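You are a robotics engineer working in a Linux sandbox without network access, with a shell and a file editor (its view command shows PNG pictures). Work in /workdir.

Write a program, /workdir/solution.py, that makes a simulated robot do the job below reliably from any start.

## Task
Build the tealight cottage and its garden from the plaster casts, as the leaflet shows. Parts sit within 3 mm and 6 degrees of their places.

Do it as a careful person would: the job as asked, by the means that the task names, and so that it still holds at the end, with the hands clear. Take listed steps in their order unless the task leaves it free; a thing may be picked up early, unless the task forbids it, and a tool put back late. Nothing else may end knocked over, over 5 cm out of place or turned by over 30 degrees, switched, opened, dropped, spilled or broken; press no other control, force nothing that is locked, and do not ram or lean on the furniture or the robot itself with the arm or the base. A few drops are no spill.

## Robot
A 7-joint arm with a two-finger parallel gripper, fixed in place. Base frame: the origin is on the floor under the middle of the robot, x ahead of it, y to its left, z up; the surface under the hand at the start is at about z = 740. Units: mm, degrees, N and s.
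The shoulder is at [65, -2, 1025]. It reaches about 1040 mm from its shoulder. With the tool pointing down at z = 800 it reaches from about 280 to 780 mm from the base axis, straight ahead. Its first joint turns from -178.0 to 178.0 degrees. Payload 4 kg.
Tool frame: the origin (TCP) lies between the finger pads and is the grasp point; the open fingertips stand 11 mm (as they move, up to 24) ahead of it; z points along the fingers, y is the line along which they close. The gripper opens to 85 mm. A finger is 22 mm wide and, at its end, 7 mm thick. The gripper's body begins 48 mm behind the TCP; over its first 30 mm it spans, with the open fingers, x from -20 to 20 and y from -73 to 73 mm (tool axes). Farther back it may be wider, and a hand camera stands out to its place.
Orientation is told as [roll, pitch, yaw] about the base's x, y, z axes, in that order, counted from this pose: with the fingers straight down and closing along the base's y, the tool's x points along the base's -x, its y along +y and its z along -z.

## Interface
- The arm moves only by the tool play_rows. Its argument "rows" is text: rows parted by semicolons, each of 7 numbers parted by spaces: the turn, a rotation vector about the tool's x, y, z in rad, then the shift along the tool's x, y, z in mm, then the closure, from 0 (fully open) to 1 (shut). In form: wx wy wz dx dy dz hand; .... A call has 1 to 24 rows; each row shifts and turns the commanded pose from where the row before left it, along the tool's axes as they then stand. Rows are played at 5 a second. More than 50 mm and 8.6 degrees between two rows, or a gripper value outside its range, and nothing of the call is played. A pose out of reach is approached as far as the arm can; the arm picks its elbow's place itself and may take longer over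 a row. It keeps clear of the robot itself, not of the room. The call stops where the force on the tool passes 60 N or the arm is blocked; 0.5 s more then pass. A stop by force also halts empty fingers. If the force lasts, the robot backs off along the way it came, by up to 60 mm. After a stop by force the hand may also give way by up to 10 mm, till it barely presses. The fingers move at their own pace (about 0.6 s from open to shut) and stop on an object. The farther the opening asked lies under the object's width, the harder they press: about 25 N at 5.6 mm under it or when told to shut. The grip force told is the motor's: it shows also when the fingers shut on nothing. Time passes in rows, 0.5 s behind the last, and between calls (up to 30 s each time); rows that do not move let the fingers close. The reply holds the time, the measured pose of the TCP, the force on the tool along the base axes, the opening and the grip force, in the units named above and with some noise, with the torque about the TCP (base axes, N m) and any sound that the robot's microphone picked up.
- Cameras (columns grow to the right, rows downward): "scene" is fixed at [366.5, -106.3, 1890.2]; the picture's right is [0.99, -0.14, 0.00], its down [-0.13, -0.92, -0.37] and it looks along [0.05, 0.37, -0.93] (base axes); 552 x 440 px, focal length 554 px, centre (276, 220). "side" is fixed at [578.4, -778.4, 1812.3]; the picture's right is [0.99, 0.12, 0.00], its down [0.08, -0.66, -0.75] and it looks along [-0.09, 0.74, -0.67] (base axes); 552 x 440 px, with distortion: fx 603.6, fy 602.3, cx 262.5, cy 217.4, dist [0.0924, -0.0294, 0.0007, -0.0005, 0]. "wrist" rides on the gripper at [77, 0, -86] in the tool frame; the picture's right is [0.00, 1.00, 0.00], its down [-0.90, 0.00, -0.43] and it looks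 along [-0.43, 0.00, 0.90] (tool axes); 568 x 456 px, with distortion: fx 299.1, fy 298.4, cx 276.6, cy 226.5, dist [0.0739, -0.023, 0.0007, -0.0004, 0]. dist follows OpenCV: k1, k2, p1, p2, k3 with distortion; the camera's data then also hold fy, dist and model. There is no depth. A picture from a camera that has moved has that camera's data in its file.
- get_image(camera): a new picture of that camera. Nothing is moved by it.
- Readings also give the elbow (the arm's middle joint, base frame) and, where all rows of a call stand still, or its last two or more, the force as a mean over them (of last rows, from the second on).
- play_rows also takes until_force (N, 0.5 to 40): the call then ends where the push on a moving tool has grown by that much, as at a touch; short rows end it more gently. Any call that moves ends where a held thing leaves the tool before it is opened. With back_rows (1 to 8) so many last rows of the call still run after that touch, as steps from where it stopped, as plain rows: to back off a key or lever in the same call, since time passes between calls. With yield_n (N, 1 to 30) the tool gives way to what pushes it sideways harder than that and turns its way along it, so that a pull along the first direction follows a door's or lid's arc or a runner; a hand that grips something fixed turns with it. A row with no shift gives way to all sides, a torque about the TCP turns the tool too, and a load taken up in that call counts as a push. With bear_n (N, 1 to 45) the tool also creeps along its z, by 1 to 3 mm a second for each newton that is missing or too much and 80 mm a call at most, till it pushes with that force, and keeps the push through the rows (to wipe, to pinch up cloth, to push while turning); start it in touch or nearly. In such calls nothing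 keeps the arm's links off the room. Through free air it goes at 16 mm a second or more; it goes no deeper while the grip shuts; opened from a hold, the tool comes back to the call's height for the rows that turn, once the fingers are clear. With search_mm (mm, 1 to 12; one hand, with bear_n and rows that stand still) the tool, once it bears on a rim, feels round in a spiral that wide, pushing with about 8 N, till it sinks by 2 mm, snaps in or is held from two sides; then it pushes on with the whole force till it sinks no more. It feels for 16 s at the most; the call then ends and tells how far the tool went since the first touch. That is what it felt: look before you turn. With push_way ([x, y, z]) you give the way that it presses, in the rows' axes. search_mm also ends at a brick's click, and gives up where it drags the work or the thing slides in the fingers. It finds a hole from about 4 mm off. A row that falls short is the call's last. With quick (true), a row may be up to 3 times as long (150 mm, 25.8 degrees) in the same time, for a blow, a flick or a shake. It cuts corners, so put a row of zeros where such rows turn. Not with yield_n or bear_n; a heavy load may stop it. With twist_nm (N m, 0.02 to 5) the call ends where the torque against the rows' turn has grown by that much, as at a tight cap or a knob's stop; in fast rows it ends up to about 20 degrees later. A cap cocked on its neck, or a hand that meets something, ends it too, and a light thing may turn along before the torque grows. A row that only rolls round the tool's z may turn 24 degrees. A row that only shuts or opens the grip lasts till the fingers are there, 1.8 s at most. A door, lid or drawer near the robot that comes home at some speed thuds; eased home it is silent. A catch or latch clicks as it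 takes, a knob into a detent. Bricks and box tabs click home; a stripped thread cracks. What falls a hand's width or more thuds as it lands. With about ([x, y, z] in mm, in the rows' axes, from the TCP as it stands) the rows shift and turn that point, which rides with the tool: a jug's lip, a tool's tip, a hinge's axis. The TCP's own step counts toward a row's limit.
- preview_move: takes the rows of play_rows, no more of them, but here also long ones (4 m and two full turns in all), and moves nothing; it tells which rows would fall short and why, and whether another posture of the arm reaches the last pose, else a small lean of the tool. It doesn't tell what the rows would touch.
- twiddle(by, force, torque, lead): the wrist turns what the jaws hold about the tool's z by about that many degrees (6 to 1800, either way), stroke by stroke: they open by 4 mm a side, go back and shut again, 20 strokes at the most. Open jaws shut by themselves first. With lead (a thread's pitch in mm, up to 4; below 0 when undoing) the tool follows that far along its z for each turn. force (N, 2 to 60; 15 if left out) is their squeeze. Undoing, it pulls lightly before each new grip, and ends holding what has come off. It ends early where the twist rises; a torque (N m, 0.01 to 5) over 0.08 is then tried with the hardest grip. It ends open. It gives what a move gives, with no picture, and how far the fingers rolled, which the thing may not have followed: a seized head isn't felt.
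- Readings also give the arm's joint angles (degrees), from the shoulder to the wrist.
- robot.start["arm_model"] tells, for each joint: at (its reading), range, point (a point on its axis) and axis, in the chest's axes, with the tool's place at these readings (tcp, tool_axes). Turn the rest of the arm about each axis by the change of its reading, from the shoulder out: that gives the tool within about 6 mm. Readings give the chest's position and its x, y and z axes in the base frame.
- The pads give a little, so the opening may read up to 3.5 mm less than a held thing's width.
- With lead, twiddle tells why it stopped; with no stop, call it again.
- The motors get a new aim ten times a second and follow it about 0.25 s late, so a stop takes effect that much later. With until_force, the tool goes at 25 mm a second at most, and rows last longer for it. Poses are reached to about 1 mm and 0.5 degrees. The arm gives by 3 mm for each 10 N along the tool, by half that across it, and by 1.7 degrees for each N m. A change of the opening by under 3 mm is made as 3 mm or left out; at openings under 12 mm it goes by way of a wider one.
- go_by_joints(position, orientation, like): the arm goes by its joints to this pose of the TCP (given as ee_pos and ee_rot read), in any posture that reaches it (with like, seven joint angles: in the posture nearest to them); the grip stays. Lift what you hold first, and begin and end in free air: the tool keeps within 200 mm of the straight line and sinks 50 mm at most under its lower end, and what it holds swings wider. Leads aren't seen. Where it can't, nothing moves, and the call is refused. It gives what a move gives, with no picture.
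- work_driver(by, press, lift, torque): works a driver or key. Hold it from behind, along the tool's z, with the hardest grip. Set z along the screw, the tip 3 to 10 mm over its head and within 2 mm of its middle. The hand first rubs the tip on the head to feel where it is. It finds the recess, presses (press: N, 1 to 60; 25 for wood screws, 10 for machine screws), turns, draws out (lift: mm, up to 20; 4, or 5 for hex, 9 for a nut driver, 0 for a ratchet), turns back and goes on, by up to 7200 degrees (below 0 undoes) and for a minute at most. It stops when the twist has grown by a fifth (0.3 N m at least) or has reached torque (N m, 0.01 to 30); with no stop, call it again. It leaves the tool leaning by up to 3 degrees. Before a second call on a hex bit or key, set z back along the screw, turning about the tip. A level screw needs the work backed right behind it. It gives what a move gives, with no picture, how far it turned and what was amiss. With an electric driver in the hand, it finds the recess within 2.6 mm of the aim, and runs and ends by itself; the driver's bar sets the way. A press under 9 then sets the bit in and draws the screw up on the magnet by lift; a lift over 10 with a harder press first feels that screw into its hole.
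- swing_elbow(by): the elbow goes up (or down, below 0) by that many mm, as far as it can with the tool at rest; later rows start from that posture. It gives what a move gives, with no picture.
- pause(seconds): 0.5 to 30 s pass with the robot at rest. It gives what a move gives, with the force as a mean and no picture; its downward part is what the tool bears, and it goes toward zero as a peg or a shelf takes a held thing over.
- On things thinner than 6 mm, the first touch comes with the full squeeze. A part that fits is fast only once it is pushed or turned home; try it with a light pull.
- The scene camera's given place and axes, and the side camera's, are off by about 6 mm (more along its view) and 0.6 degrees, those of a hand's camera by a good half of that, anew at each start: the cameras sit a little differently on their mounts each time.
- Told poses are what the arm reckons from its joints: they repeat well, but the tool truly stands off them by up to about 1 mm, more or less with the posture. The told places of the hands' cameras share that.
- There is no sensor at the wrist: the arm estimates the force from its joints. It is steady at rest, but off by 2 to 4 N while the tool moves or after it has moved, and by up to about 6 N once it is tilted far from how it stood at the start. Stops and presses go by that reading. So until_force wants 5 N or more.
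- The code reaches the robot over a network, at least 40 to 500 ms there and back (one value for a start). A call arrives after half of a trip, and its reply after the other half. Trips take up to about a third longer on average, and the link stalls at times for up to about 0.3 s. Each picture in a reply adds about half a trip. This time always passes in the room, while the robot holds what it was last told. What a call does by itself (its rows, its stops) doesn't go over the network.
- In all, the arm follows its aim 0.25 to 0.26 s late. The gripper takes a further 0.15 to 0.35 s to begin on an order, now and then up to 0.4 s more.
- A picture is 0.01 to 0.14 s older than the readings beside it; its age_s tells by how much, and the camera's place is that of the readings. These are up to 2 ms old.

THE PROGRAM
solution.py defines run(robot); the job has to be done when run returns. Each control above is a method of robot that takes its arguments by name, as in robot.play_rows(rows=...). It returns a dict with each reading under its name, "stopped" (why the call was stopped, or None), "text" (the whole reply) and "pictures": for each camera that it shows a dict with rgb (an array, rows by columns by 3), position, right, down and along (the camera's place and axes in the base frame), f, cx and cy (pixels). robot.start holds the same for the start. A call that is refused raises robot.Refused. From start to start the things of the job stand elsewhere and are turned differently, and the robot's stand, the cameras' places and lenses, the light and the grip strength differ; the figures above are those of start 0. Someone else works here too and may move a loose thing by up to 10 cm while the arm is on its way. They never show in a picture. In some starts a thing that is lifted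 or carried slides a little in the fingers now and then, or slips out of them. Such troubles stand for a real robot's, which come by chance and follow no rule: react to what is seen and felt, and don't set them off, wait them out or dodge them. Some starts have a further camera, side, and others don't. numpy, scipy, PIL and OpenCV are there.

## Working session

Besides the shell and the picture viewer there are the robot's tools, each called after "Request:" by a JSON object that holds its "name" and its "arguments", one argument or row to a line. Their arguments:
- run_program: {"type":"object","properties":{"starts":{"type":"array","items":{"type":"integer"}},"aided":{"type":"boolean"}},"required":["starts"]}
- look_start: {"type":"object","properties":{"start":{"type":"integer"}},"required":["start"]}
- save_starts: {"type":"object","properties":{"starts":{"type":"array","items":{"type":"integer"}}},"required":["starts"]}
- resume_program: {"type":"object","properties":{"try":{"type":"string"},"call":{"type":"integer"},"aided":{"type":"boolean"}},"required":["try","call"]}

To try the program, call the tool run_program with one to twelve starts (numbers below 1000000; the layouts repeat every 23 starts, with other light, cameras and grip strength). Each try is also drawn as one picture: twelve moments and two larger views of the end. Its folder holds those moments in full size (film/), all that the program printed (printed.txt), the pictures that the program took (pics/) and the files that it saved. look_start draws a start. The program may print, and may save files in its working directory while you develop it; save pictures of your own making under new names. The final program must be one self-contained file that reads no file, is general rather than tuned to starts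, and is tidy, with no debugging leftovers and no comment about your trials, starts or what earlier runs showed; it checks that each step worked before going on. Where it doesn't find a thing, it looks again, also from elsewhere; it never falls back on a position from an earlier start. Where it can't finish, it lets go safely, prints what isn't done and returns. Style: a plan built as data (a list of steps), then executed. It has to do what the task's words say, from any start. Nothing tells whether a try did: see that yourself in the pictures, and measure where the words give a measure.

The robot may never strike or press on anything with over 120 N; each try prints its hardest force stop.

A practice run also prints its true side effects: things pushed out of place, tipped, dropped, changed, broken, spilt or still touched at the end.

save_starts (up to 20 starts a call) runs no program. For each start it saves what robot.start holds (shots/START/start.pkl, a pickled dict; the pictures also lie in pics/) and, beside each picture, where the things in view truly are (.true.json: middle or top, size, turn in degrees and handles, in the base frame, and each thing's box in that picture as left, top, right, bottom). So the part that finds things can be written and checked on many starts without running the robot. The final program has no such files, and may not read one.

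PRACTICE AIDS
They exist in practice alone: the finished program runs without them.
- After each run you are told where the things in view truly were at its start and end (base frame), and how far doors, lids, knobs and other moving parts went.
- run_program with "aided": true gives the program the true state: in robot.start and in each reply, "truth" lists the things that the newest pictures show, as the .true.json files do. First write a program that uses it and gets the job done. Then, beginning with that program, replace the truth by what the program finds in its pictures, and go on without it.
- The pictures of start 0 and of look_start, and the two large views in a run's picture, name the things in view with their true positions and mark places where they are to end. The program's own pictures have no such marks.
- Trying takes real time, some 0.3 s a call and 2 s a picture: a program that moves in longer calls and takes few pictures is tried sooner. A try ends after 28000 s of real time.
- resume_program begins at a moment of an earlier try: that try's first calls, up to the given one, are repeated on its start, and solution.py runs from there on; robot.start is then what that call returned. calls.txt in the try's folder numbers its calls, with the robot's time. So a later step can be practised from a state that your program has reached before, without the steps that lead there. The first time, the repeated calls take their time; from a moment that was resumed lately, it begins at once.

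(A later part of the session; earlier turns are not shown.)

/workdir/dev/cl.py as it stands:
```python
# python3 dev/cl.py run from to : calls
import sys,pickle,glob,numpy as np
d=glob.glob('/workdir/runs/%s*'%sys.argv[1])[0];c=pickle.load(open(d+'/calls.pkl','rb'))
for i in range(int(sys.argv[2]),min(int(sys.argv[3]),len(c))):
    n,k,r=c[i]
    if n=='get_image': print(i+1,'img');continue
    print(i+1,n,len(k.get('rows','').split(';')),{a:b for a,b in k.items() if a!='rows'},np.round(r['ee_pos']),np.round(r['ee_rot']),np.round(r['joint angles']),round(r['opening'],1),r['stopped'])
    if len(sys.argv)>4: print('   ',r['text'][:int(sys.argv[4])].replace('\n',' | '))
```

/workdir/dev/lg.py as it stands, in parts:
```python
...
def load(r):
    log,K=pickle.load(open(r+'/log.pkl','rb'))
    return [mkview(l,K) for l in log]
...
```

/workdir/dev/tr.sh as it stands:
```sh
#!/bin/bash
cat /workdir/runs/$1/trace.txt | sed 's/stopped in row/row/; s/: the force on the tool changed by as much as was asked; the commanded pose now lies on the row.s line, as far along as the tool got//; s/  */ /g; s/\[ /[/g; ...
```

Request:
{"name": "run_program", "arguments": {
  "starts": [100,101,102,103,104,105,106,107]
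}}

```text
start 100: the program ran to its end; ended at 1896 s after 984 calls; force stops 0; side effects: none; picture: runs/032_start100/film.png
truly, at the start (base frame, mm): garden base middle [502.0, 338.0, 748.0], turned 44.0 degrees; battery tealight middle [544.0, 166.0, 757.0], turned -51.0 degrees; corner post middle [460.0, 621.0, 776.0], turned 1.0 degrees; corner post middle [206.0, 660.0, 776.0], turned 129.0 degrees; corner post middle [121.0, 519.0, 776.0], turned -134.0 degrees; corner post middle [167.0, 503.0, 776.0], turned -147.0 degrees; picket fence middle [266.0, 322.0, 764.0], turned -26.0 degrees; picket fence middle [283.0, 358.0, 764.0], turned -26.0 degrees; side wall middle [300.0, 394.0, 776.0], turned -26.0 degrees; side wall middle [318.0, 430.0, 776.0], turned -26.0 degrees; door wall middle [335.0, 466.0, 776.0], turned -26.0 degrees; window wall middle [352.0, 503.0, 776.0], turned -26.0 degrees; cottage gable middle [225.0, 564.0, 770.0], turned -129.0 degrees; roof slab middle [751.0, -103.0, 754.0], turned -131.0 degrees; chimney pot middle [662.0, -27.0, 752.0], turned 71.0 degrees; potted fir middle [720.0, 132.0, 769.0], turned -104.0 degrees
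truly, at the end (base frame, mm): garden base middle [502.0, 338.0, 748.0], turned 44.0 degrees; battery tealight middle [486.0, 356.0, 767.0], turned -51.0 degrees; corner post middle [498.0, 412.0, 783.0], turned -136.0 degrees; corner post middle [474.0, 298.0, 783.0], turned 44.0 degrees; corner post middle [429.0, 345.0, 783.0], turned -46.0 degrees; corner post middle [542.0, 366.0, 783.0], turned 134.0 degrees; picket fence middle [580.0, 321.0, 764.0], turned -136.0 degrees; picket fence middle [517.0, 260.0, 764.0], turned -136.0 degrees; side wall middle [520.0, 389.0, 784.0], turned -46.0 degrees; side wall middle [452.0, 321.0, 784.0], turned 134.0 degrees; door wall middle [508.0, 332.0, 784.0], turned -136.0 degrees; window wall middle [463.0, 379.0, 784.0], turned -136.0 degrees; cottage gable middle [452.0, 322.0, 842.0], turned -136.0 degrees; roof slab middle [463.0, 379.0, 842.0], turned -136.0 degrees; chimney pot middle [451.0, 321.0, 873.0], turned 71.0 degrees; potted fir middle [581.0, 369.0, 777.0], turned -105.0 degrees
front left post: dropped.
left gable: dropped.
right fence: dropped.
right fence: no grasp suits it.
right fence: the arm stopped: fell short.
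left fir: it has shifted in the fingers.
The cottage and its garden are built.
built 20 N 21.3 presses 20

start 101: the program ran to its end; ended at 2127 s after 980 calls; force stops 0; side effects: none; picture: runs/032_start101/film.png
truly, at the start (base frame, mm): garden base middle [494.0, 355.0, 748.0], turned -49.0 degrees; battery tealight middle [409.0, 238.0, 757.0], turned -141.0 degrees; corner post middle [567.0, 199.0, 776.0], turned -87.0 degrees; corner post middle [452.0, 751.0, 776.0], turned -20.0 degrees; corner post middle [281.0, 599.0, 776.0], turned -136.0 degrees; corner post middle [335.0, 261.0, 776.0], turned 162.0 degrees; picket fence middle [301.0, 463.0, 764.0], turned -55.0 degrees; picket fence middle [334.0, 486.0, 764.0], turned -55.0 degrees; side wall middle [366.0, 509.0, 776.0], turned -55.0 degrees; side wall middle [399.0, 532.0, 776.0], turned -55.0 degrees; door wall middle [432.0, 555.0, 776.0], turned -55.0 degrees; window wall middle [465.0, 578.0, 776.0], turned -55.0 degrees; cottage gable middle [159.0, 622.0, 770.0], turned 88.0 degrees; roof slab middle [680.0, 236.0, 754.0], turned -115.0 degrees; chimney pot middle [711.0, 105.0, 752.0], turned -112.0 degrees; potted fir middle [880.0, 229.0, 769.0], turned 136.0 degrees
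truly, at the end (base frame, mm): garden base middle [494.0, 355.0, 748.0], turned -49.0 degrees; battery tealight middle [511.0, 370.0, 767.0], turned -145.0 degrees; corner post middle [518.0, 313.0, 783.0], turned 41.0 degrees; corner post middle [503.0, 428.0, 783.0], turned -139.0 degrees; corner post middle [455.0, 385.0, 783.0], turned -49.0 degrees; corner post middle [566.0, 356.0, 783.0], turned 131.0 degrees; picket fence middle [472.0, 278.0, 764.0], turned -49.0 degrees; picket fence middle [414.0, 344.0, 764.0], turned -49.0 degrees; side wall middle [542.0, 334.0, 784.0], turned 41.0 degrees; side wall middle [479.0, 407.0, 784.0], turned 41.0 degrees; door wall middle [487.0, 349.0, 784.0], turned -49.0 degrees; window wall middle [535.0, 391.0, 784.0], turned -49.0 degrees; cottage gable middle [480.0, 407.0, 842.0], turned -48.0 degrees; roof slab middle [536.0, 393.0, 842.0], turned 131.0 degrees; chimney pot middle [542.0, 335.0, 873.0], turned -116.0 degrees; potted fir middle [418.0, 392.0, 777.0], turned 70.0 degrees
right wall: dropped.
right wall: it has shifted in the fingers.
back slab: the arm stopped: stopped in row 6: the held thing left the tool; the commanded pose is now the measured one.
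front slab: it has shifted in the fingers.
right fence: dropped.
left fir: dropped.
left fir: it has shifted in the fingers.
The cottage and its garden are built.
built 20 N 15.8 presses 20

start 102: the program ran to its end; ended at 2010 s after 1059 calls; force stops 0; side effects: none; picture: runs/032_start102/film.png
truly, at the start (base frame, mm): garden base middle [459.0, 218.0, 748.0], turned -134.0 degrees; battery tealight middle [669.0, 166.0, 757.0], turned 0.0 degrees; corner post middle [183.0, 358.0, 776.0], turned 169.0 degrees; corner post middle [290.0, 237.0, 776.0], turned 48.0 degrees; corner post middle [301.0, 141.0, 776.0], turned -141.0 degrees; corner post middle [312.0, 548.0, 776.0], turned 34.0 degrees; picket fence middle [240.0, 298.0, 764.0], turned -46.0 degrees; picket fence middle [269.0, 326.0, 764.0], turned -46.0 degrees; side wall middle [298.0, 354.0, 776.0], turned -46.0 degrees; side wall middle [326.0, 382.0, 776.0], turned -46.0 degrees; door wall middle [355.0, 410.0, 776.0], turned -46.0 degrees; window wall middle [384.0, 438.0, 776.0], turned -46.0 degrees; cottage gable middle [189.0, 604.0, 770.0], turned -21.0 degrees; roof slab middle [509.0, -50.0, 754.0], turned 135.0 degrees; chimney pot middle [739.0, 71.0, 752.0], turned -117.0 degrees; potted fir middle [749.0, 141.0, 769.0], turned -23.0 degrees
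truly, at the end (base frame, mm): garden base middle [453.0, 213.0, 748.0], turned -137.0 degrees; battery tealight middle [469.0, 196.0, 767.0], turned -1.0 degrees; corner post middle [412.0, 186.0, 783.0], turned -46.0 degrees; corner post middle [453.0, 137.0, 784.0], turned 133.0 degrees; corner post middle [528.0, 208.0, 784.0], turned 133.0 degrees; corner post middle [481.0, 252.0, 783.0], turned -136.0 degrees; picket fence middle [241.0, 298.0, 764.0], turned -46.0 degrees; picket fence middle [269.0, 326.0, 764.0], turned -46.0 degrees; side wall middle [298.0, 354.0, 776.0], turned -46.0 degrees; side wall middle [326.0, 382.0, 776.0], turned -46.0 degrees; door wall middle [355.0, 410.0, 776.0], turned -46.0 degrees; window wall middle [381.0, 441.0, 776.0], turned -46.0 degrees; cottage gable middle [189.0, 604.0, 770.0], turned -21.0 degrees; roof slab middle [509.0, -50.0, 754.0], turned 135.0 degrees; chimney pot middle [739.0, 71.0, 752.0], turned -117.0 degrees; potted fir middle [749.0, 141.0, 769.0], turned -23.0 degrees
window wall: it has shifted in the fingers.
window wall: it has shifted in the fingers.
window wall: it has shifted in the fingers.
window wall: the arm stopped: stopped in row 8: the held thing left the tool; the commanded pose is now the measured one.
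window wall: it has shifted in the fingers.
window wall: it does not go in.
window wall: it has shifted in the fingers.
window wall: it does not go in.
window wall: it has shifted in the fingers.
window wall: it has shifted in the fingers.
window wall: the arm stopped: stopped in row 7: the held thing left the tool; the commanded pose is now the measured one.
window wall: it does not go in.
window wall: it has shifted in the fingers.
window wall: it does not go in.
Stopping: the window wall could not be set.
Not done: window wall, left wall.
built 5 N 26.7 presses 36

start 103: the program ran to its end; ended at 1846 s after 997 calls; force stops 0; side effects: none; picture: runs/032_start103/film.png
truly, at the start (base frame, mm): garden base middle [427.0, 324.0, 748.0], turned 149.0 degrees; battery tealight middle [747.0, 104.0, 757.0], turned 111.0 degrees; corner post middle [400.0, 597.0, 776.0], turned -130.0 degrees; corner post middle [501.0, 456.0, 776.0], turned 0.0 degrees; corner post middle [259.0, 648.0, 776.0], turned -175.0 degrees; corner post middle [518.0, 551.0, 776.0], turned 61.0 degrees; picket fence middle [204.0, 432.0, 764.0], turned -49.0 degrees; picket fence middle [235.0, 458.0, 764.0], turned -49.0 degrees; side wall middle [265.0, 484.0, 776.0], turned -49.0 degrees; side wall middle [295.0, 510.0, 776.0], turned -49.0 degrees; door wall middle [326.0, 536.0, 776.0], turned -49.0 degrees; window wall middle [356.0, 562.0, 776.0], turned -49.0 degrees; cottage gable middle [106.0, 695.0, 770.0], turned -173.0 degrees; roof slab middle [517.0, 111.0, 754.0], turned -69.0 degrees; chimney pot middle [637.0, -6.0, 752.0], turned 110.0 degrees; potted fir middle [676.0, 330.0, 769.0], turned -35.0 degrees
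truly, at the end (base frame, mm): garden base middle [427.0, 324.0, 748.0], turned 149.0 degrees; battery tealight middle [415.0, 304.0, 767.0], turned 111.0 degrees; corner post middle [357.0, 301.0, 783.0], turned -31.0 degrees; corner post middle [390.0, 357.0, 783.0], turned -121.0 degrees; corner post middle [473.0, 308.0, 783.0], turned 149.0 degrees; corner post middle [440.0, 252.0, 783.0], turned 59.0 degrees; picket fence middle [424.0, 404.0, 764.0], turned -31.0 degrees; picket fence middle [499.0, 359.0, 764.0], turned -31.0 degrees; side wall middle [374.0, 329.0, 784.0], turned 59.0 degrees; side wall middle [456.0, 280.0, 784.0], turned 59.0 degrees; door wall middle [431.0, 332.0, 784.0], turned 149.0 degrees; window wall middle [398.0, 276.0, 784.0], turned 149.0 degrees; cottage gable middle [456.0, 280.0, 842.0], turned 149.0 degrees; roof slab middle [433.0, 333.0, 842.0], turned 149.0 degrees; chimney pot middle [456.0, 279.0, 873.0], turned -162.0 degrees; potted fir middle [376.0, 393.0, 777.0], turned -22.0 degrees
back left post: dropped.
Looking again: no post in sight.
window wall: dropped.
window wall: no grasp suits it.
right fence: dropped.
The cottage and its garden are built.
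built 20 N 19.3 presses 21

start 104: the program ran to its end; ended at 2242 s after 1126 calls; force stops 0; side effects: none; picture: runs/032_start104/film.png
truly, at the start (base frame, mm): garden base middle [416.0, 208.0, 748.0], turned -104.0 degrees; battery tealight middle [622.0, 141.0, 757.0], turned 26.0 degrees; corner post middle [367.0, 536.0, 776.0], turned -6.0 degrees; corner post middle [0.0, 462.0, 776.0], turned 136.0 degrees; corner post middle [109.0, 379.0, 776.0], turned -85.0 degrees; corner post middle [543.0, 341.0, 776.0], turned -55.0 degrees; picket fence middle [235.0, 302.0, 764.0], turned -39.0 degrees; picket fence middle [260.0, 333.0, 764.0], turned -39.0 degrees; side wall middle [286.0, 364.0, 776.0], turned -39.0 degrees; side wall middle [311.0, 395.0, 776.0], turned -39.0 degrees; door wall middle [337.0, 426.0, 776.0], turned -39.0 degrees; window wall middle [362.0, 457.0, 776.0], turned -39.0 degrees; cottage gable middle [140.0, 614.0, 770.0], turned 64.0 degrees; roof slab middle [523.0, 26.0, 754.0], turned 87.0 degrees; chimney pot middle [773.0, 8.0, 752.0], turned -130.0 degrees; potted fir middle [621.0, 280.0, 769.0], turned -176.0 degrees
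truly, at the end (base frame, mm): garden base middle [416.0, 207.0, 748.0], turned -104.0 degrees; battery tealight middle [439.0, 202.0, 767.0], turned 27.0 degrees; corner post middle [458.0, 148.0, 783.0], turned 76.0 degrees; corner post middle [419.0, 256.0, 783.0], turned -104.0 degrees; corner post middle [482.0, 241.0, 783.0], turned 165.0 degrees; corner post middle [396.0, 163.0, 783.0], turned -14.0 degrees; picket fence middle [341.0, 182.0, 764.0], turned -104.0 degrees; picket fence middle [363.0, 267.0, 764.0], turned 76.0 degrees; side wall middle [427.0, 156.0, 784.0], turned 166.0 degrees; side wall middle [451.0, 249.0, 784.0], turned 166.0 degrees; door wall middle [408.0, 209.0, 784.0], turned -104.0 degrees; window wall middle [470.0, 194.0, 784.0], turned 76.0 degrees; cottage gable middle [451.0, 248.0, 842.0], turned 76.0 degrees; roof slab middle [406.0, 210.0, 842.0], turned -104.0 degrees; chimney pot middle [426.0, 155.0, 873.0], turned -129.0 degrees; potted fir middle [403.0, 292.0, 777.0], turned 170.0 degrees
Looking again: no chimney pot in sight.
left wall: dropped.
left wall: the arm stopped: fell short.
front slab: dropped.
right fence: dropped.
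right fence: the arm stopped: fell short.
right fence: the fingers did not close on it as expected.
The cottage and its garden are built.
built 20 N 26.3 presses 20

start 105: the program ran to its end; ended at 1806 s after 1044 calls; force stops 0; side effects: none; picture: runs/032_start105/film.png
truly, at the start (base frame, mm): garden base middle [433.0, 443.0, 748.0], turned -51.0 degrees; battery tealight middle [382.0, 630.0, 757.0], turned -172.0 degrees; corner post middle [234.0, 842.0, 776.0], turned 88.0 degrees; corner post middle [111.0, 563.0, 776.0], turned 24.0 degrees; corner post middle [80.0, 699.0, 776.0], turned 31.0 degrees; corner post middle [458.0, 605.0, 776.0], turned -42.0 degrees; picket fence middle [169.0, 461.0, 764.0], turned -52.0 degrees; picket fence middle [200.0, 486.0, 764.0], turned -52.0 degrees; side wall middle [232.0, 510.0, 776.0], turned -52.0 degrees; side wall middle [263.0, 535.0, 776.0], turned -52.0 degrees; door wall middle [295.0, 559.0, 776.0], turned -52.0 degrees; window wall middle [326.0, 584.0, 776.0], turned -52.0 degrees; cottage gable middle [147.0, 628.0, 770.0], turned 24.0 degrees; roof slab middle [395.0, 248.0, 754.0], turned -71.0 degrees; chimney pot middle [745.0, 117.0, 752.0], turned 142.0 degrees; potted fir middle [775.0, 280.0, 769.0], turned -160.0 degrees
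truly, at the end (base frame, mm): garden base middle [433.0, 443.0, 748.0], turned -51.0 degrees; battery tealight middle [451.0, 458.0, 767.0], turned -173.0 degrees; corner post middle [445.0, 515.0, 783.0], turned -141.0 degrees; corner post middle [396.0, 475.0, 783.0], turned -51.0 degrees; corner post middle [456.0, 400.0, 783.0], turned 39.0 degrees; corner post middle [506.0, 441.0, 783.0], turned 129.0 degrees; picket fence middle [409.0, 367.0, 764.0], turned 129.0 degrees; picket fence middle [353.0, 434.0, 764.0], turned 129.0 degrees; side wall middle [421.0, 495.0, 784.0], turned 40.0 degrees; side wall middle [481.0, 420.0, 784.0], turned -141.0 degrees; door wall middle [426.0, 437.0, 784.0], turned -51.0 degrees; window wall middle [476.0, 478.0, 784.0], turned -51.0 degrees; cottage gable middle [421.0, 495.0, 842.0], turned -51.0 degrees; roof slab middle [425.0, 437.0, 842.0], turned -51.0 degrees; chimney pot middle [421.0, 495.0, 873.0], turned 136.0 degrees; potted fir middle [456.0, 362.0, 777.0], turned -28.0 degrees
left wall: dropped.
right gable: dropped.
left fence: dropped.
right fence: it has shifted in the fingers.
left fir: the fir is not where it was.
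The cottage and its garden are built.
built 20 N 22.7 presses 20

start 106: the program ran to its end; ended at 13 s after 12 calls; force stops 0; side effects: none; picture: runs/032_start106/film.png
truly, at the start (base frame, mm): garden base middle [391.0, 327.0, 748.0], turned -43.0 degrees; battery tealight middle [475.0, 428.0, 757.0], turned -130.0 degrees; corner post middle [384.0, 592.0, 776.0], turned 154.0 degrees; corner post middle [136.0, 510.0, 776.0], turned 59.0 degrees; corner post middle [102.0, 603.0, 776.0], turned 17.0 degrees; corner post middle [223.0, 285.0, 776.0], turned -59.0 degrees; picket fence middle [207.0, 390.0, 764.0], turned -33.0 degrees; picket fence middle [229.0, 424.0, 764.0], turned -33.0 degrees; side wall middle [251.0, 457.0, 776.0], turned -33.0 degrees; side wall middle [273.0, 491.0, 776.0], turned -33.0 degrees; door wall middle [295.0, 524.0, 776.0], turned -33.0 degrees; window wall middle [317.0, 558.0, 776.0], turned -33.0 degrees; cottage gable middle [58.0, 488.0, 770.0], turned 27.0 degrees; roof slab middle [455.0, 100.0, 754.0], turned 130.0 degrees; chimney pot middle [544.0, -67.0, 752.0], turned -153.0 degrees; potted fir middle [641.0, 78.0, 769.0], turned 85.0 degrees
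truly, at the end (base frame, mm): garden base middle [391.0, 327.0, 748.0], turned -43.0 degrees; battery tealight middle [475.0, 428.0, 757.0], turned -130.0 degrees; corner post middle [384.0, 592.0, 776.0], turned 154.0 degrees; corner post middle [136.0, 510.0, 776.0], turned 59.0 degrees; corner post middle [102.0, 603.0, 776.0], turned 17.0 degrees; corner post middle [223.0, 285.0, 776.0], turned -59.0 degrees; picket fence middle [207.0, 390.0, 764.0], turned -33.0 degrees; picket fence middle [229.0, 424.0, 764.0], turned -33.0 degrees; side wall middle [251.0, 457.0, 776.0], turned -33.0 degrees; side wall middle [273.0, 491.0, 776.0], turned -33.0 degrees; door wall middle [295.0, 524.0, 776.0], turned -33.0 degrees; window wall middle [317.0, 558.0, 776.0], turned -33.0 degrees; cottage gable middle [58.0, 488.0, 770.0], turned 27.0 degrees; roof slab middle [455.0, 100.0, 754.0], turned 130.0 degrees; chimney pot middle [544.0, -67.0, 752.0], turned -153.0 degrees; potted fir middle [641.0, 78.0, 769.0], turned 85.0 degrees
Stopping: the arm stopped: stopped in row 2: the arm was blocked (arm near the robot's body); the commanded pose is now the measured one.
Not done: tealight, front left post.
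built 0 N 21.0 presses 0

start 107: the program ran to its end; ended at 1895 s after 1002 calls; force stops 0; side effects: none; picture: runs/032_start107/film.png
truly, at the start (base frame, mm): garden base middle [404.0, 330.0, 748.0], turned 41.0 degrees; battery tealight middle [508.0, 81.0, 757.0], turned 115.0 degrees; corner post middle [25.0, 666.0, 776.0], turned -51.0 degrees; corner post middle [167.0, 622.0, 776.0], turned -86.0 degrees; corner post middle [192.0, 678.0, 776.0], turned 28.0 degrees; corner post middle [342.0, 467.0, 776.0], turned 103.0 degrees; picket fence middle [134.0, 406.0, 764.0], turned -39.0 degrees; picket fence middle [160.0, 437.0, 764.0], turned -39.0 degrees; side wall middle [185.0, 468.0, 776.0], turned -39.0 degrees; side wall middle [210.0, 499.0, 776.0], turned -39.0 degrees; door wall middle [236.0, 530.0, 776.0], turned -39.0 degrees; window wall middle [261.0, 561.0, 776.0], turned -39.0 degrees; cottage gable middle [250.0, 293.0, 770.0], turned -135.0 degrees; roof slab middle [643.0, -30.0, 754.0], turned -150.0 degrees; chimney pot middle [436.0, 156.0, 752.0], turned 149.0 degrees; potted fir middle [615.0, 164.0, 769.0], turned -74.0 degrees
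truly, at the end (base frame, mm): garden base middle [404.0, 330.0, 748.0], turned 41.0 degrees; battery tealight middle [390.0, 347.0, 767.0], turned 110.0 degrees; corner post middle [447.0, 355.0, 783.0], turned 131.0 degrees; corner post middle [405.0, 403.0, 783.0], turned -139.0 degrees; corner post middle [374.0, 292.0, 783.0], turned 41.0 degrees; corner post middle [332.0, 340.0, 783.0], turned -49.0 degrees; picket fence middle [481.0, 308.0, 764.0], turned -139.0 degrees; picket fence middle [415.0, 250.0, 764.0], turned -139.0 degrees; side wall middle [425.0, 379.0, 784.0], turned -49.0 degrees; side wall middle [353.0, 316.0, 784.0], turned 131.0 degrees; door wall middle [410.0, 324.0, 784.0], turned 41.0 degrees; window wall middle [368.0, 371.0, 784.0], turned 41.0 degrees; cottage gable middle [353.0, 316.0, 842.0], turned -139.0 degrees; roof slab middle [368.0, 373.0, 842.0], turned -139.0 degrees; chimney pot middle [426.0, 378.0, 873.0], turned 144.0 degrees; potted fir middle [485.0, 356.0, 777.0], turned -78.0 degrees
front left post: dropped.
front right post: dropped.
window wall: dropped.
The cottage and its garden are built.
built 20 N 25.9 presses 20
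```

```bash
cd /workdir && cat runs/032_start106/calls.txt | cut -c1-200; python3 dev/cl.py 032_start106 0 12 300 | cut -c1-420; dev/tr.sh 032_start102 | awk '/STEP front left post/,/STEP window/' | grep -v '^miss\|^base\|hold' | cut -c1-150
```

```text
1 1.4 s play_rows
2 2.3 s play_rows
3 4.0 s play_rows
4 4.8 s play_rows
5 5.9 s play_rows
6 6.8 s play_rows
7 7.7 s play_rows
8 8.6 s play_rows
9 9.9 s play_rows
10 10.8 s play_rows
11 11.6 s play_rows
12 12.5 s play_rows
1 play_rows 1 {} [ -44.  454. 1037.] [0. 0. 0.] [ 94.  23. -14.  80.   5.  78.  73.] 0.0 None
    clock: 1.4 | ee_pos: [-44.5, 454.3, 1037.0] | ee_rot: [0.0, 0.0, 0.0] | ft_force: [0.0, 0.0, 0.0] | mean force: [-0.01, -0.02, -0.03] | ft_torque: [0.01, -0.01, -0.01] | opening: 0.0 | finger_force: 21.0 | joint angles: [93.9, 23.0, -13.5, 79.9, 5.3, 77.7, 72.6] | elbow: [54.1, 163.1, 1412.9] | joints allow a turn abou
2 play_rows 1 {} [ -44.  454. 1037.] [0. 0. 0.] [ 94.  23. -14.  80.   5.  78.  73.] 0.0 None
    clock: 2.3 | ee_pos: [-44.5, 454.3, 1037.0] | ee_rot: [0.0, 0.0, 0.0] | ft_force: [0.1, -0.1, 0.0] | mean force: [0.03, -0.02, 0.0] | ft_torque: [0.0, 0.01, 0.0] | opening: 0.0 | finger_force: 21.0 | joint angles: [93.9, 23.0, -13.5, 79.9, 5.3, 77.7, 72.6] | elbow: [54.1, 163.1, 1412.9] | joints allow a turn about the 
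3 play_rows 1 {} [ -44.  454. 1037.] [0. 0. 0.] [ 94.  23. -14.  80.   5.  78.  73.] 85.3 None
    clock: 4.0 | ee_pos: [-44.5, 454.3, 1037.0] | ee_rot: [0.0, 0.0, 0.0] | ft_force: [-0.1, 0.0, 0.0] | mean force: [0.01, -0.02, 0.0] | ft_torque: [-0.01, -0.02, -0.01] | opening: 85.3 | finger_force: 0.0 | joint angles: [93.9, 23.0, -13.5, 79.9, 5.3, 77.7, 72.6] | elbow: [54.1, 163.1, 1412.9] | joints allow a turn about
4 play_rows 1 {} [ -44.  454. 1037.] [0. 0. 0.] [ 94.  23. -14.  80.   5.  78.  73.] 85.3 None
    clock: 4.8 | ee_pos: [-44.5, 454.3, 1037.0] | ee_rot: [0.0, 0.0, 0.0] | ft_force: [0.0, 0.0, -0.1] | mean force: [0.0, -0.01, -0.04] | ft_torque: [0.0, -0.01, 0.0] | opening: 85.3 | finger_force: 0.0 | joint angles: [93.9, 23.0, -13.5, 79.9, 5.3, 77.7, 72.6] | elbow: [54.1, 163.1, 1412.9] | joints allow a turn about th
5 play_rows 2 {} [ -44.  455. 1050.] [0. 0. 0.] [ 94.  23. -14.  78.   5.  80.  73.] 85.3 None
    clock: 5.9 | ee_pos: [-44.1, 454.6, 1049.9] | ee_rot: [0.0, 0.1, 0.0] | ft_force: [0.7, 0.7, -1.0] | ft_torque: [-0.05, 0.09, -0.22] | opening: 85.3 | finger_force: 0.1 | joint angles: [93.8, 22.7, -13.7, 78.0, 5.3, 79.9, 72.7] | elbow: [55.1, 161.1, 1414.0] | joints allow a turn about the tool's z of: [0.0, -150.0] | 
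6 play_rows 1 {} [ -44.  454. 1050.] [0. 0. 0.] [ 94.  23. -14.  78.   5.  80.  73.] 85.3 None
    clock: 6.8 | ee_pos: [-44.3, 454.3, 1049.8] | ee_rot: [0.0, 0.0, 0.1] | ft_force: [0.7, 0.5, -1.0] | mean force: [0.67, 0.46, -0.99] | ft_torque: [-0.01, 0.09, -0.22] | opening: 85.3 | finger_force: 0.1 | joint angles: [93.8, 22.7, -13.7, 78.0, 5.3, 79.9, 72.7] | elbow: [55.1, 161.1, 1414.0] | joints allow a turn about
7 play_rows 1 {} [ -44.  454. 1050.] [0. 0. 0.] [ 94.  23. -14.  78.   5.  80.  73.] 85.3 None
    clock: 7.7 | ee_pos: [-44.3, 454.3, 1049.8] | ee_rot: [0.0, 0.0, 0.1] | ft_force: [0.7, 0.4, -1.1] | mean force: [0.66, 0.46, -0.99] | ft_torque: [-0.01, 0.09, -0.23] | opening: 85.3 | finger_force: 0.1 | joint angles: [93.8, 22.7, -13.7, 78.0, 5.3, 79.9, 72.7] | elbow: [55.1, 161.1, 1414.0] | joints allow a turn about
8 play_rows 24 {} [ -44.  454. 1050.] [0. 0. 0.] [ 94.  23. -14.  78.   5.  80.  73.] 85.3 stopped in row 2: the arm was blocked (arm near the robot's body); the commanded pose is now the measured one
    clock: 8.6 | ee_pos: [-44.3, 454.3, 1049.9] | ee_rot: [0.0, 0.0, 0.1] | ft_force: [-0.5, 0.0, 0.1] | ft_torque: [0.09, -0.04, -0.14] | opening: 85.3 | finger_force: 0.1 | joint angles: [93.8, 22.7, -13.7, 78.0, 5.3, 79.9, 72.6] | elbow: [55.1, 161.1, 1414.0] | joints allow a turn about the tool's z of: [0.0, -150.0] | 
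9 play_rows 3 {} [ -44.  454. 1050.] [0. 0. 0.] [ 94.  23. -14.  78.   5.  80.  73.] 85.3 None
    clock: 9.9 | ee_pos: [-44.3, 454.3, 1049.8] | ee_rot: [0.0, 0.0, 0.1] | ft_force: [-0.4, 0.0, 0.1] | mean force: [-0.52, -0.01, 0.14] | ft_torque: [0.11, -0.03, -0.15] | opening: 85.3 | finger_force: 0.1 | joint angles: [93.8, 22.7, -13.7, 78.0, 5.3, 79.9, 72.6] | elbow: [55.1, 161.1, 1414.0] | joints allow a turn abou
10 play_rows 1 {} [ -44.  454. 1050.] [0. 0. 0.] [ 94.  23. -14.  78.   5.  80.  73.] 85.3 None
    clock: 10.8 | ee_pos: [-44.3, 454.3, 1049.8] | ee_rot: [0.0, 0.0, 0.1] | ft_force: [-0.5, 0.0, 0.1] | mean force: [-0.51, -0.03, 0.15] | ft_torque: [0.1, -0.05, -0.14] | opening: 85.3 | finger_force: 0.1 | joint angles: [93.8, 22.7, -13.7, 78.0, 5.3, 79.9, 72.6] | elbow: [55.1, 161.1, 1414.0] | joints allow a turn abou
11 play_rows 1 {} [ -44.  454. 1050.] [0. 0. 0.] [ 94.  23. -14.  78.   5.  80.  73.] 85.3 None
    clock: 11.6 | ee_pos: [-44.3, 454.3, 1049.8] | ee_rot: [0.0, 0.0, 0.1] | ft_force: [-0.5, 0.0, 0.1] | mean force: [-0.55, -0.01, 0.15] | ft_torque: [0.11, -0.04, -0.13] | opening: 85.3 | finger_force: 0.0 | joint angles: [93.8, 22.7, -13.7, 78.0, 5.3, 79.9, 72.6] | elbow: [55.1, 161.1, 1414.0] | joints allow a turn abo
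12 play_rows 1 {} [ -44.  454. 1050.] [0. 0. 0.] [ 94.  23. -14.  78.   5.  80.  73.] 85.3 None
    clock: 12.5 | ee_pos: [-44.3, 454.3, 1049.8] | ee_rot: [0.0, 0.0, 0.1] | ft_force: [-0.5, 0.0, 0.1] | mean force: [-0.57, 0.0, 0.15] | ft_torque: [0.1, -0.05, -0.15] | opening: 85.3 | finger_force: 0.1 | joint angles: [93.8, 22.7, -13.7, 78.0, 5.3, 79.9, 72.6] | elbow: [55.1, 161.1, 1414.0] | joints allow a turn about 
STEP front left post @85
[10/29] pin post 0.84 [40. 28. 42. 54.] [0.1 0.8 -0. 0. 0. -86.3]
elbow 17 4
[11/30] pin post 0.82 [113. 86. 52. 79.] [0.3 -0. 0.1 0. 0. -0.5]
grasp True 0.2 17.8 lean 0 0 tips 0 0
[12/31] between 0.8 [-0.25 -0.24 0.01 -0. -0.01 0.25] [0.05 -0.74 0.52 -0.22 -0.04 0.28]
opening 18.0 18.1 [-2.5 0.1 1.2]
elbow 11 5
pressed None [-0.4 -1.6 1.9] [-0.13 -0.22 0.42] depth 8.8
[20/39] verify front left post 0.87 [-0.36 1.1 -0.03 1.07 0.11 0.08] [59. 49. 22. 33.]
STEP front right post @123
elbow 16 5
[21/40] pin post 0.84 [55. 43. 34. 45.] [-0.5 0.4 -0. -0. 0. 3.9]
grasp True 0.3 17.8 lean 0 0 tips 0 0
[22/41] between 0.82 [-0.38 -0.07 0.01 0. 0.01 -0.01] [-0.5 0.13 -0.51 0.34 -0.14 0.01]
opening 18.0 17.8 [-0.4 -1.1 0.7]
elbow 9 4
pressed None [0.4 -0.1 0.6] [-0.15 -0.45 0.33] depth 8.8
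[27/46] verify front right post 0.76 [-0.28 -0.72 -0.01 -0.71 0.31 0.42] [44. 34. 20. 31.]
STEP back right post @150
[28/47] pin post 0.82 [61. 46. 70. 81.] [-0.7 1.5 0. -0. -0. -85.2]
grasp True 0.5 17.8 lean 10 10 tips 0 0
[29/48] between 0.82 [-0.05 0.2 0.02 -0.01 -0. -0.65] [0.26 0.32 0.08 -0.27 0.09 0.06]
opening 18.0 17.7 [-0.3 -1.4 1.4]
pressed None [0.3 -1.9 1.4] [-0.23 0.1 -0.01] depth 8.8
[37/56] verify back right post 0.84 [0.53 0.21 -0.15 0.26 -0.19 0.61] [73. 71. 44. 33.]
STEP back left post @180
[38/57] pin post 0.86 [11. 40. 49. 23.] [-1.2 -0.2 -0. -0. -0. -178.1]
grasp True 0.4 17.8 lean 10 10 tips 0 0
[39/58] between 0.85 [0.19 0.27 0.07 0. 0.02 0.18] [-0.35 0.44 -0.56 0.79 -0.78 0.35]
opening 18.0 18.0 [1.8 -0.9 1.9]
pressed None [-0.3 -0.2 2.8] [-0.09 -0.08 0.05] depth 8.8
[45/64] verify back left post 0.92 [-0.22 0.18 -0.11 -0. -0.03 -0.18] [49. 23. 13. 38.]
STEP window wall @206
```

```bash
cd /workdir && python3 - <<'EOF'
import pickle,glob
c=pickle.load(open('runs/032_start106/calls.pkl','rb'))
print(c[7][1]['rows'][:260]);print(c[7][2]['text']);print(list(c[7][2].keys()))
import re
for d in sorted(glob.glob('runs/03[0-2]*')):
    c=pickle.load(open(d+'/calls.pkl','rb'));r=c[0][2]
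    k=[k for k in r if 'allow' in k][0]
    z=[x[2] for x in c if k in x[2] and min(map(abs,x[2][k]))<5]
    print(d[5:],r['ee_pos'],r['joint angles'],r[k],len(z),[(x['joint angles'],x[k]) for x in z[:1]])
EOF
```

```text
-0.007 0.002 0.025 -2.0 -1.4 -0.0 0.000;-0.016 0.004 0.057 -4.7 -3.2 -0.0 0.000;-0.022 0.007 0.083 -6.9 -4.3 -0.2 0.000;-0.022 0.008 0.082 -7.2 -3.8 -0.3 0.000;-0.021 0.010 0.082 -7.3 -3.4 -0.4 0.000;-0.020 0.011 0.083 -7.4 -2.8 -0.6 0.000;-0.020 0.012 0.082 -
clock: 8.6
ee_pos: [-44.3, 454.3, 1049.9]
ee_rot: [0.0, 0.0, 0.1]
ft_force: [-0.5, 0.0, 0.1]
ft_torque: [0.09, -0.04, -0.14]
opening: 85.3
finger_force: 0.1
joint angles: [93.8, 22.7, -13.7, 78.0, 5.3, 79.9, 72.6]
elbow: [55.1, 161.1, 1414.0]
joints allow a turn about the tool's z of: [0.0, -150.0]
chest position: [-0.0, -0.1, 1025.0]
chest axes: [[1.0, 0.0, 0.0], [0.0, 1.0, 0.0], [0.0, 0.0, 1.0]]
stops so far: 1
stopped in row 2: the arm was blocked (arm near the robot's body); the commanded pose is now the measured one
['stopped', 'text', 'clock', 'ee_pos', 'ee_rot', 'ft_force', 'ft_torque', 'opening', 'finger_force', 'joint angles', 'elbow', "joints allow a turn about the tool's z of", 'chest position', 'chest axes', 'stops so far', 'stopped in row 2']
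030_start19 [450.9, 92.0, 1088.6] [-32.5, 25.7, -70.8, 83.2, 24.2, 88.0, 142.7] [340.0, -60.0] 0 []
030_start20 [544.8, -103.4, 982.0] [13.5, 32.1, 42.7, 82.2, -21.9, 74.2, -149.2] [60.0, -360.0] 0 []
030_start21 [232.6, 396.5, 982.4] [61.5, 20.4, -6.7, 93.7, 2.7, 65.9, 111.1] [240.0, -70.0] 9 [([96.8, 30.0, -22.3, 73.4, 15.4, 53.5, -10.1], [0.0, -210.0])]
030_start22 [370.7, 272.7, 1019.1] [33.7, 16.4, -9.8, 92.5, 2.9, 71.4, 135.9] [360.0, -40.0] 0 []
030_start23 [62.8, 425.9, 1067.3] [89.2, 16.0, -0.3, 83.6, 0.1, 80.4, 90.5] [50.0, -90.0] 1 [([96.7, 30.0, -22.2, 73.5, 15.4, 53.3, -10.1], [0.0, -210.0])]
030_start25 [292.7, 381.7, 1013.4] [57.4, 20.5, -1.6, 87.4, 0.6, 72.0, 121.0] [350.0, -60.0] 0 []
030_start27 [513.2, 286.8, 978.3] [25.3, 34.6, -12.5, 71.8, 7.3, 74.4, 142.4] [360.0, -60.0] 0 []
030_start29 [453.8, 76.4, 1061.0] [-25.0, 18.9, -49.4, 88.0, 14.5, 79.6, 154.5] [350.0, -70.0] 1 [([101.5, 32.3, 35.7, 103.9, -29.9, 42.1, -63.9], [0.0, -320.0])]
031_start0 [160.6, 430.5, 1041.5] [72.8, 19.1, -5.3, 84.1, 1.7, 76.9, 101.7] [190.0, -80.0] 5 [([96.7, 30.4, -23.2, 73.1, 17.1, 54.0, -11.6], [0.0, -210.0])]
031_start1 [414.8, 239.1, 1067.8] [15.3, 18.3, -26.1, 82.5, 8.0, 81.1, 138.5] [330.0, -40.0] 0 []
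031_start2 [322.5, 272.9, 1041.7] [40.5, 10.8, -6.5, 95.4, 1.2, 73.9, 132.8] [320.0, -40.0] 0 []
031_start3 [404.3, 295.3, 993.4] [33.8, 22.8, -9.7, 88.1, 4.0, 69.4, 135.9] [360.0, -90.0] 4 [([99.4, 31.7, 28.4, 106.8, -12.2, 35.7, -109.2], [0.0, -350.0])]
031_start4 [38.2, 465.0, 1017.8] [92.4, 22.7, -0.1, 83.1, 0.0, 74.0, 87.4] [20.0, -140.0] 1 [([96.4, 30.1, -23.1, 73.4, 16.1, 53.7, -10.6], [0.0, -210.0])]
031_start5 [480.8, 117.7, 1038.7] [-23.3, 30.8, -63.8, 84.3, 27.6, 82.0, 139.1] [340.0, -70.0] 6 [([8.9, 54.9, -1.8, 19.7, 0.4, 118.2, -64.4], [0.0, 0.0])]
031_start6 [217.4, 430.1, 983.5] [69.1, 23.3, -0.9, 88.8, 0.4, 67.8, 110.0] [190.0, -120.0] 0 []
031_start7 [123.0, 442.5, 1026.0] [79.6, 20.1, -3.0, 85.5, 1.2, 74.3, 97.3] [130.0, -130.0] 1 [([96.5, 30.0, -23.0, 73.5, 16.5, 53.4, -11.3], [0.0, -210.0])]
031_start8 [-4.1, 376.2, 1066.4] [95.6, 10.2, -4.8, 91.4, 0.9, 78.4, 79.6] [10.0, -100.0] 0 []
031_start9 [183.7, 422.8, 995.1] [73.1, 20.5, -0.5, 90.8, 0.2, 68.6, 106.3] [160.0, -130.0] 0 []
032_start100 [-4.3, 376.0, 1088.5] [99.2, 9.6, -0.3, 88.0, 0.0, 82.4, 80.6] [0.0, -100.0] 16 [([99.2, 9.6, -0.3, 88.0, 0.0, 82.4, 80.6], [0.0, -100.0])]
032_start101 [122.4, 443.0, 991.6] [81.4, 21.6, -0.6, 89.8, 0.2, 68.6, 98.0] [100.0, -130.0] 9 [([111.4, 47.7, 27.5, 96.7, 9.0, 37.7, 75.1], [0.0, -140.0])]
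032_start102 [43.7, 457.8, 1017.7] [90.6, 21.9, -1.9, 84.4, 0.7, 73.7, 87.5] [40.0, -140.0] 1 [([94.3, 15.1, 2.9, 93.9, -0.8, 45.6, 0.5], [0.0, -230.0])]
032_start103 [197.1, 415.2, 1073.2] [70.7, 17.5, -1.2, 80.5, 0.3, 82.0, 108.2] [230.0, -70.0] 6 [([97.0, 30.0, -22.3, 73.3, 15.8, 53.7, -10.4], [0.0, -210.0])]
032_start104 [103.2, 407.0, 1019.3] [82.6, 15.5, -1.4, 93.3, 0.2, 71.3, 96.2] [160.0, -90.0] 17 [([82.2, -6.4, -21.5, 117.1, -3.8, 43.3, 4.1], [0.0, -180.0])]
032_start105 [454.4, 222.2, 1019.0] [8.1, 24.3, -31.7, 84.6, 12.9, 74.7, 139.1] [360.0, -80.0] 12 [([95.9, 23.4, 36.9, 109.1, -27.9, 34.8, -62.9], [0.0, -320.0])]
032_start106 [-44.5, 454.3, 1037.0] [93.9, 23.0, -13.5, 79.9, 5.3, 77.7, 72.6] [0.0, -150.0] 12 [([93.9, 23.0, -13.5, 79.9, 5.3, 77.7, 72.6], [0.0, -150.0])]
032_start107 [469.3, 279.6, 1054.9] [26.1, 26.7, -13.7, 70.9, 6.2, 83.0, 140.8] [360.0, -40.0] 26 [([95.3, 22.8, 31.1, 104.1, -17.2, 47.2, -117.6], [0.0, -360.0])]
```

View /workdir/runs/032_start106/film.png

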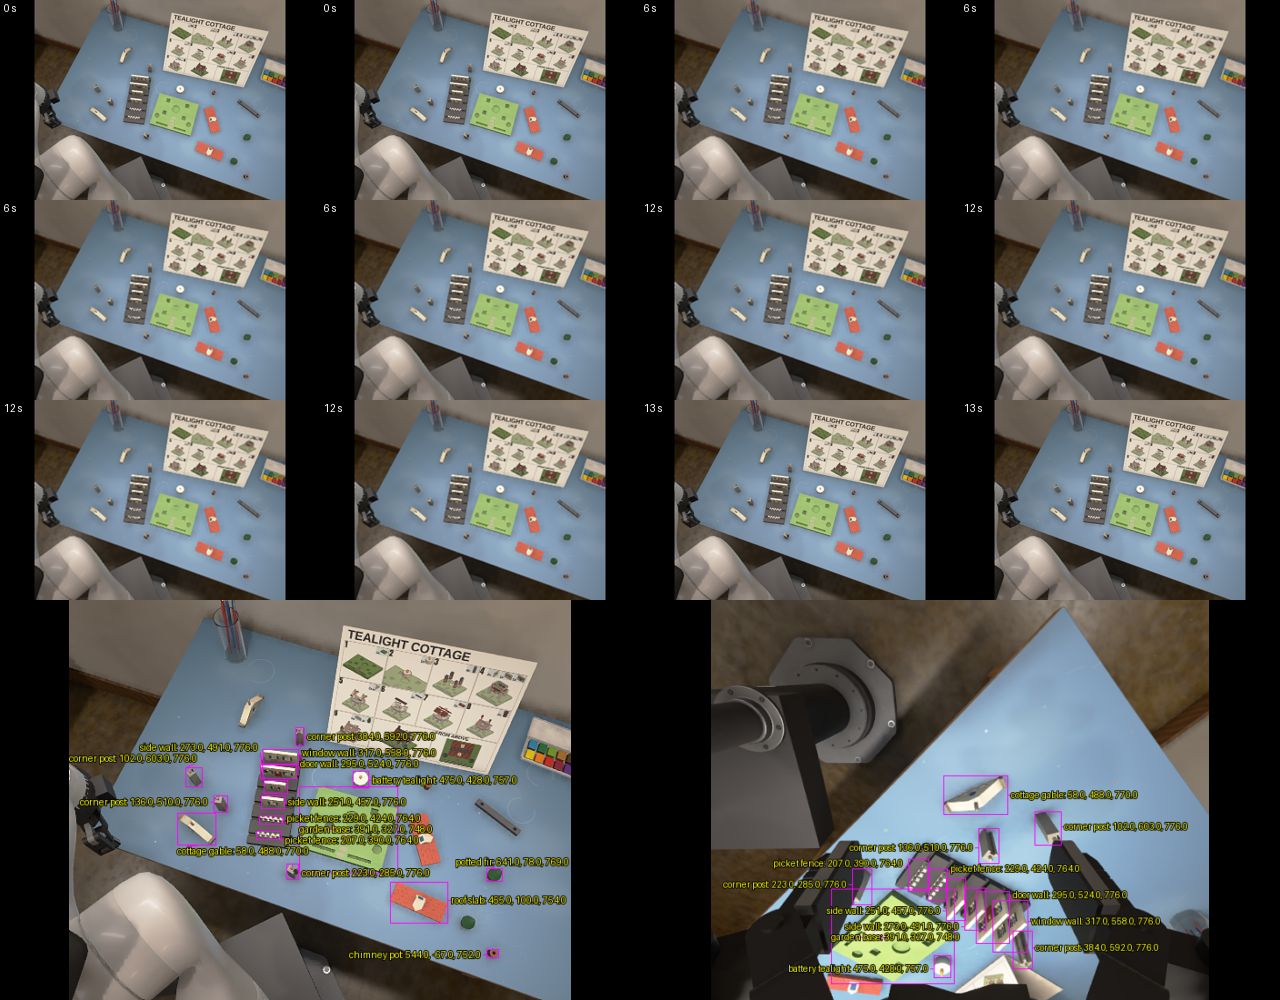

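```bash
cd /workdir && python3 - <<'EOF'
import pickle,glob,numpy as np
np.set_printoptions(precision=0,suppress=True,linewidth=200)
k="joints allow a turn about the tool's z of";A=[]
for d in sorted(glob.glob('runs/0[23]*')):
    try:c=pickle.load(open(d+'/calls.pkl','rb'))
    except: continue
    for i,x in enumerate(c):
        r=x[2]
        if k in r: A.append(r['ee_pos']+r['elbow']+r['joint angles']+list(r[k]))
        if r.get('stopped') and ('body' in r['stopped'] or 'blocked' in r['stopped']): print(d[5:],i+1,np.array(r['ee_pos']),np.array(r['elbow']),np.array(r['joint angles']),r['stopped'][:70])
A=np.array(A);print(len(A),'min elbow x',np.sort(A[:,3])[[0,10,100,300]],'min tcp x',np.sort(A[:,0])[[0,10,100]],'max j1',np.sort(A[:,6])[[-1,-10,-100]])
Z=A[(A[:,-2]==0)|(A[:,-1]==0)];Z=Z[np.unique((Z[:,:6]/25).round(),axis=0,return_index=True)[1]];print(Z[np.argsort(Z[:,3])][::2])
L=A[A[:,3]<50];L=L[np.unique((L[:,:6]/40).round(),axis=0,return_index=True)[1]];print(L[np.argsort(L[:,3])][:14])
EOF
```

```text
032_start106 8 [ -44.  454. 1050.] [  55.  161. 1414.] [ 94.  23. -14.  78.   5.  80.  73.] stopped in row 2: the arm was blocked (arm near the robot's body); the
22455 min elbow x [-104.  -71.  -49.   -7.] min tcp x [-161. -159.  -45.] max j1 [114. 110. 108.]
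[[ -51.  480.  899.  -62.  365. 1196.  110.   67.  -43.   67.   70.  118.   25.    0. -150.]
 [  27.  639.  802.  -59.  363. 1201.  109.   65.    7.   50.   24.   76. -113.    0. -300.]
 [ -51.  480.  854.  -58.  382. 1157.  108.   72.  -47.   67.   74.  118.   21.    0. -150.]
 [  44.  480.  822.  -57.  356. 1216.  109.   63.  -21.   82.   62.   93.   24.    0. -160.]
 [  28.  639.  828.  -57.  357. 1214.  109.   63.    7.   49.   24.   77. -113.    0. -300.]
 [  96.  537.  798.  -57.  368. 1192.  108.   67.  -10.   74.   61.   85.   33.    0. -140.]
 [  60.  561.  775.  -56.  368. 1193.  108.   67.   -9.   68.   54.   80.   39.    0. -140.]
 [   1.  638.  848.  -56.  358. 1213.  109.   64.    0.   45.   29.   84. -114.    0. -300.]
 [  21.  538.  819.  -55.  358. 1213.  109.   64.  -19.   70.   59.   90.  -13.    0. -190.]
 [  61.  560.  802.  -53.  360. 1210.  108.   64.  -10.   69.   54.   82.   41.    0. -140.]
 [ 145.  509.  768.  -52.  347. 1234.  109.   60.    4.   88.   52.   62.   36.    0. -150.]
 [ 145.  509.  796.  -51.  334. 1255.  109.   57.    5.   89.   50.   63.   39.    0. -150.]
 [ 100.  509.  804.  -50.  337. 1252.  109.   57.   -4.   85.   52.   72.   35.    0. -150.]
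 [ 177.  485.  871.  -48.  289. 1311.  112.   47.   32.   85.    9.   63.  -80.    0. -290.]
 [ 119.  508.  807.  -46.  310. 1289.  110.   51.    8.   90.   38.   57. -130.    0. -320.]
 [  35.  536.  769.  -45.  320. 1277.  109.   53.    0.   86.   38.   52. -126.    0. -320.]
 [ 411.   -0. 1050.  -16.   29. 1438.  -25.  -11.  -20.  120.   -8.   45.    9.    0. -180.]
 [  66.  474.  897.  -15.  263. 1344.  107.   41.   -8.   91.   43.   72.   36.    0. -150.]
 [-121.  676. 1051.   13.  250. 1360.  102.   37.   -6.   58.    4.   59.   -2.    0. -200.]
 [ 166.  483.  876.   21.  225. 1378.  102.   32.   36.  104.  -30.   42.  -64.    0. -320.]
 [ 363.  176. 1051.   21.  324. 1291.  -84.  -50.  -47.  120.  -59.   90.   73.  260.    0.]
 [ 409.    0. 1050.   26.  177. 1405.  -82.  -25.  -53.  120.  -38.   57.   44.  260.    0.]
 [ 345.  -50. 1050.   26.  220. 1382.  -83.  -32.  -36.  126.  -38.   63.   50.  270.    0.]
 [ 186.  461.  860.   30.  222. 1381.   99.   32.   28.  107.  -12.   36. -109.    0. -350.]
 [ 256.  435.  933.   33.  201. 1393.  100.   28.   50.  102.  -30.   52. -106.    0. -360.]
 [ 182.  488.  933.   40.  198. 1396.   98.   28.   32.   97.  -20.   51. -116.    0. -360.]
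 [  69.  470.  864.   45.  213. 1388.   95.   30.   10.  104.   -8.   41.  -23.    0. -260.]
 [ 195.  445.  932.   47.  165. 1412.   96.   23.   32.  105.  -18.   46. -117.    0. -360.]
 [  65.  462.  876.   49.  186. 1402.   95.   26.    8.  109.   -7.   36.  -84.    0. -320.]
 [ 243.  350.  933.   51.  116. 1429.   98.   15.   44.  117.  -18.   43. -115.   10.    0.]
 [ -44.  454. 1037.   54.  163. 1413.   94.   23.  -14.   80.    5.   78.   73.    0. -150.]
 [  41.  540. 1049.   57.  110. 1431.   94.   15.    3.   94.   -1.   46.    0.    0. -230.]
 [ -28.  491. 1051.   61.   72. 1439.   93.   10.   -7.  101.    2.   44.   -1.    0. -230.]
 [ -44.  366.  889.   67.  163. 1413.   90.   23.  -21.  112.   11.   47. -101.    0. -340.]
 [ -44.  365.  888.   67.  164. 1412.   89.   23.  -22.  112.   12.   47. -102.    0. -340.]
 [ 616.  150. 1050.  378.  134. 1266.   24.   55.   17.   21.   -1.  118.   16.    0.    0.]]
[[ 264. -204. 1050. -104.   23. 1412.  -10.  -23.   21.  128.   19.   50.  -23.   60. -270.]
 [ 345.  -50. 1050.  -89.  -30. 1417.    9.  -21.   12.  127.   10.   48.  -12.  120. -270.]
 [ 345.  -51. 1050.  -84.   16. 1420.   -8.  -20.    1.  127.    1.   48.   -1.   70. -270.]
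 [ 323.  122. 1050.  -84.  -30. 1419.   10.  -20.   -9.  126.   -8.   48.   10.  100. -270.]
 [ 346.  -51. 1049.  -83.  -95. 1409.   32.  -24.   25.  128.   22.   51.  -27.  180. -270.]
 [ 345.  -51. 1050.  -80. -102. 1408.   34.  -25.   26.  127.   23.   53.  -29.  180. -270.]
 [ 234.  303. 1050.  -78.   13. 1422.   -8.  -19.  -49.  120.  -28.   50.   32.   20. -170.]
 [ 205.  251. 1050.  -76.  -77. 1415.   28.  -22.  -19.  126.  -16.   50.   21.  120. -250.]
 [ 234. -303. 1050.  -71.   -8. 1425.    0.  -19.   44.  122.   26.   49.  -28.  120. -260.]
 [ 322.  122. 1049.  -69.  -66. 1420.   25.  -20.    1.  127.   -0.   48.    1.  160. -270.]
 [ 322.  123. 1049.  -67.  -69. 1420.   26.  -20.    1.  127.    0.   48.   -0.  160. -270.]
 [  60.  350. 1050.  -66.  -56. 1422.   21.  -18.  -49.  120.  -28.   51.   33.   30. -170.]
 [ -33.  540.  827.  -61.  392. 1120.  108.   78.  -44.   55.   80.  115.   32.   10. -140.]
 [ -39.  540.  863.  -61.  387. 1138.  108.   75.  -45.   54.   81.  118.   34.   10. -140.]]
```

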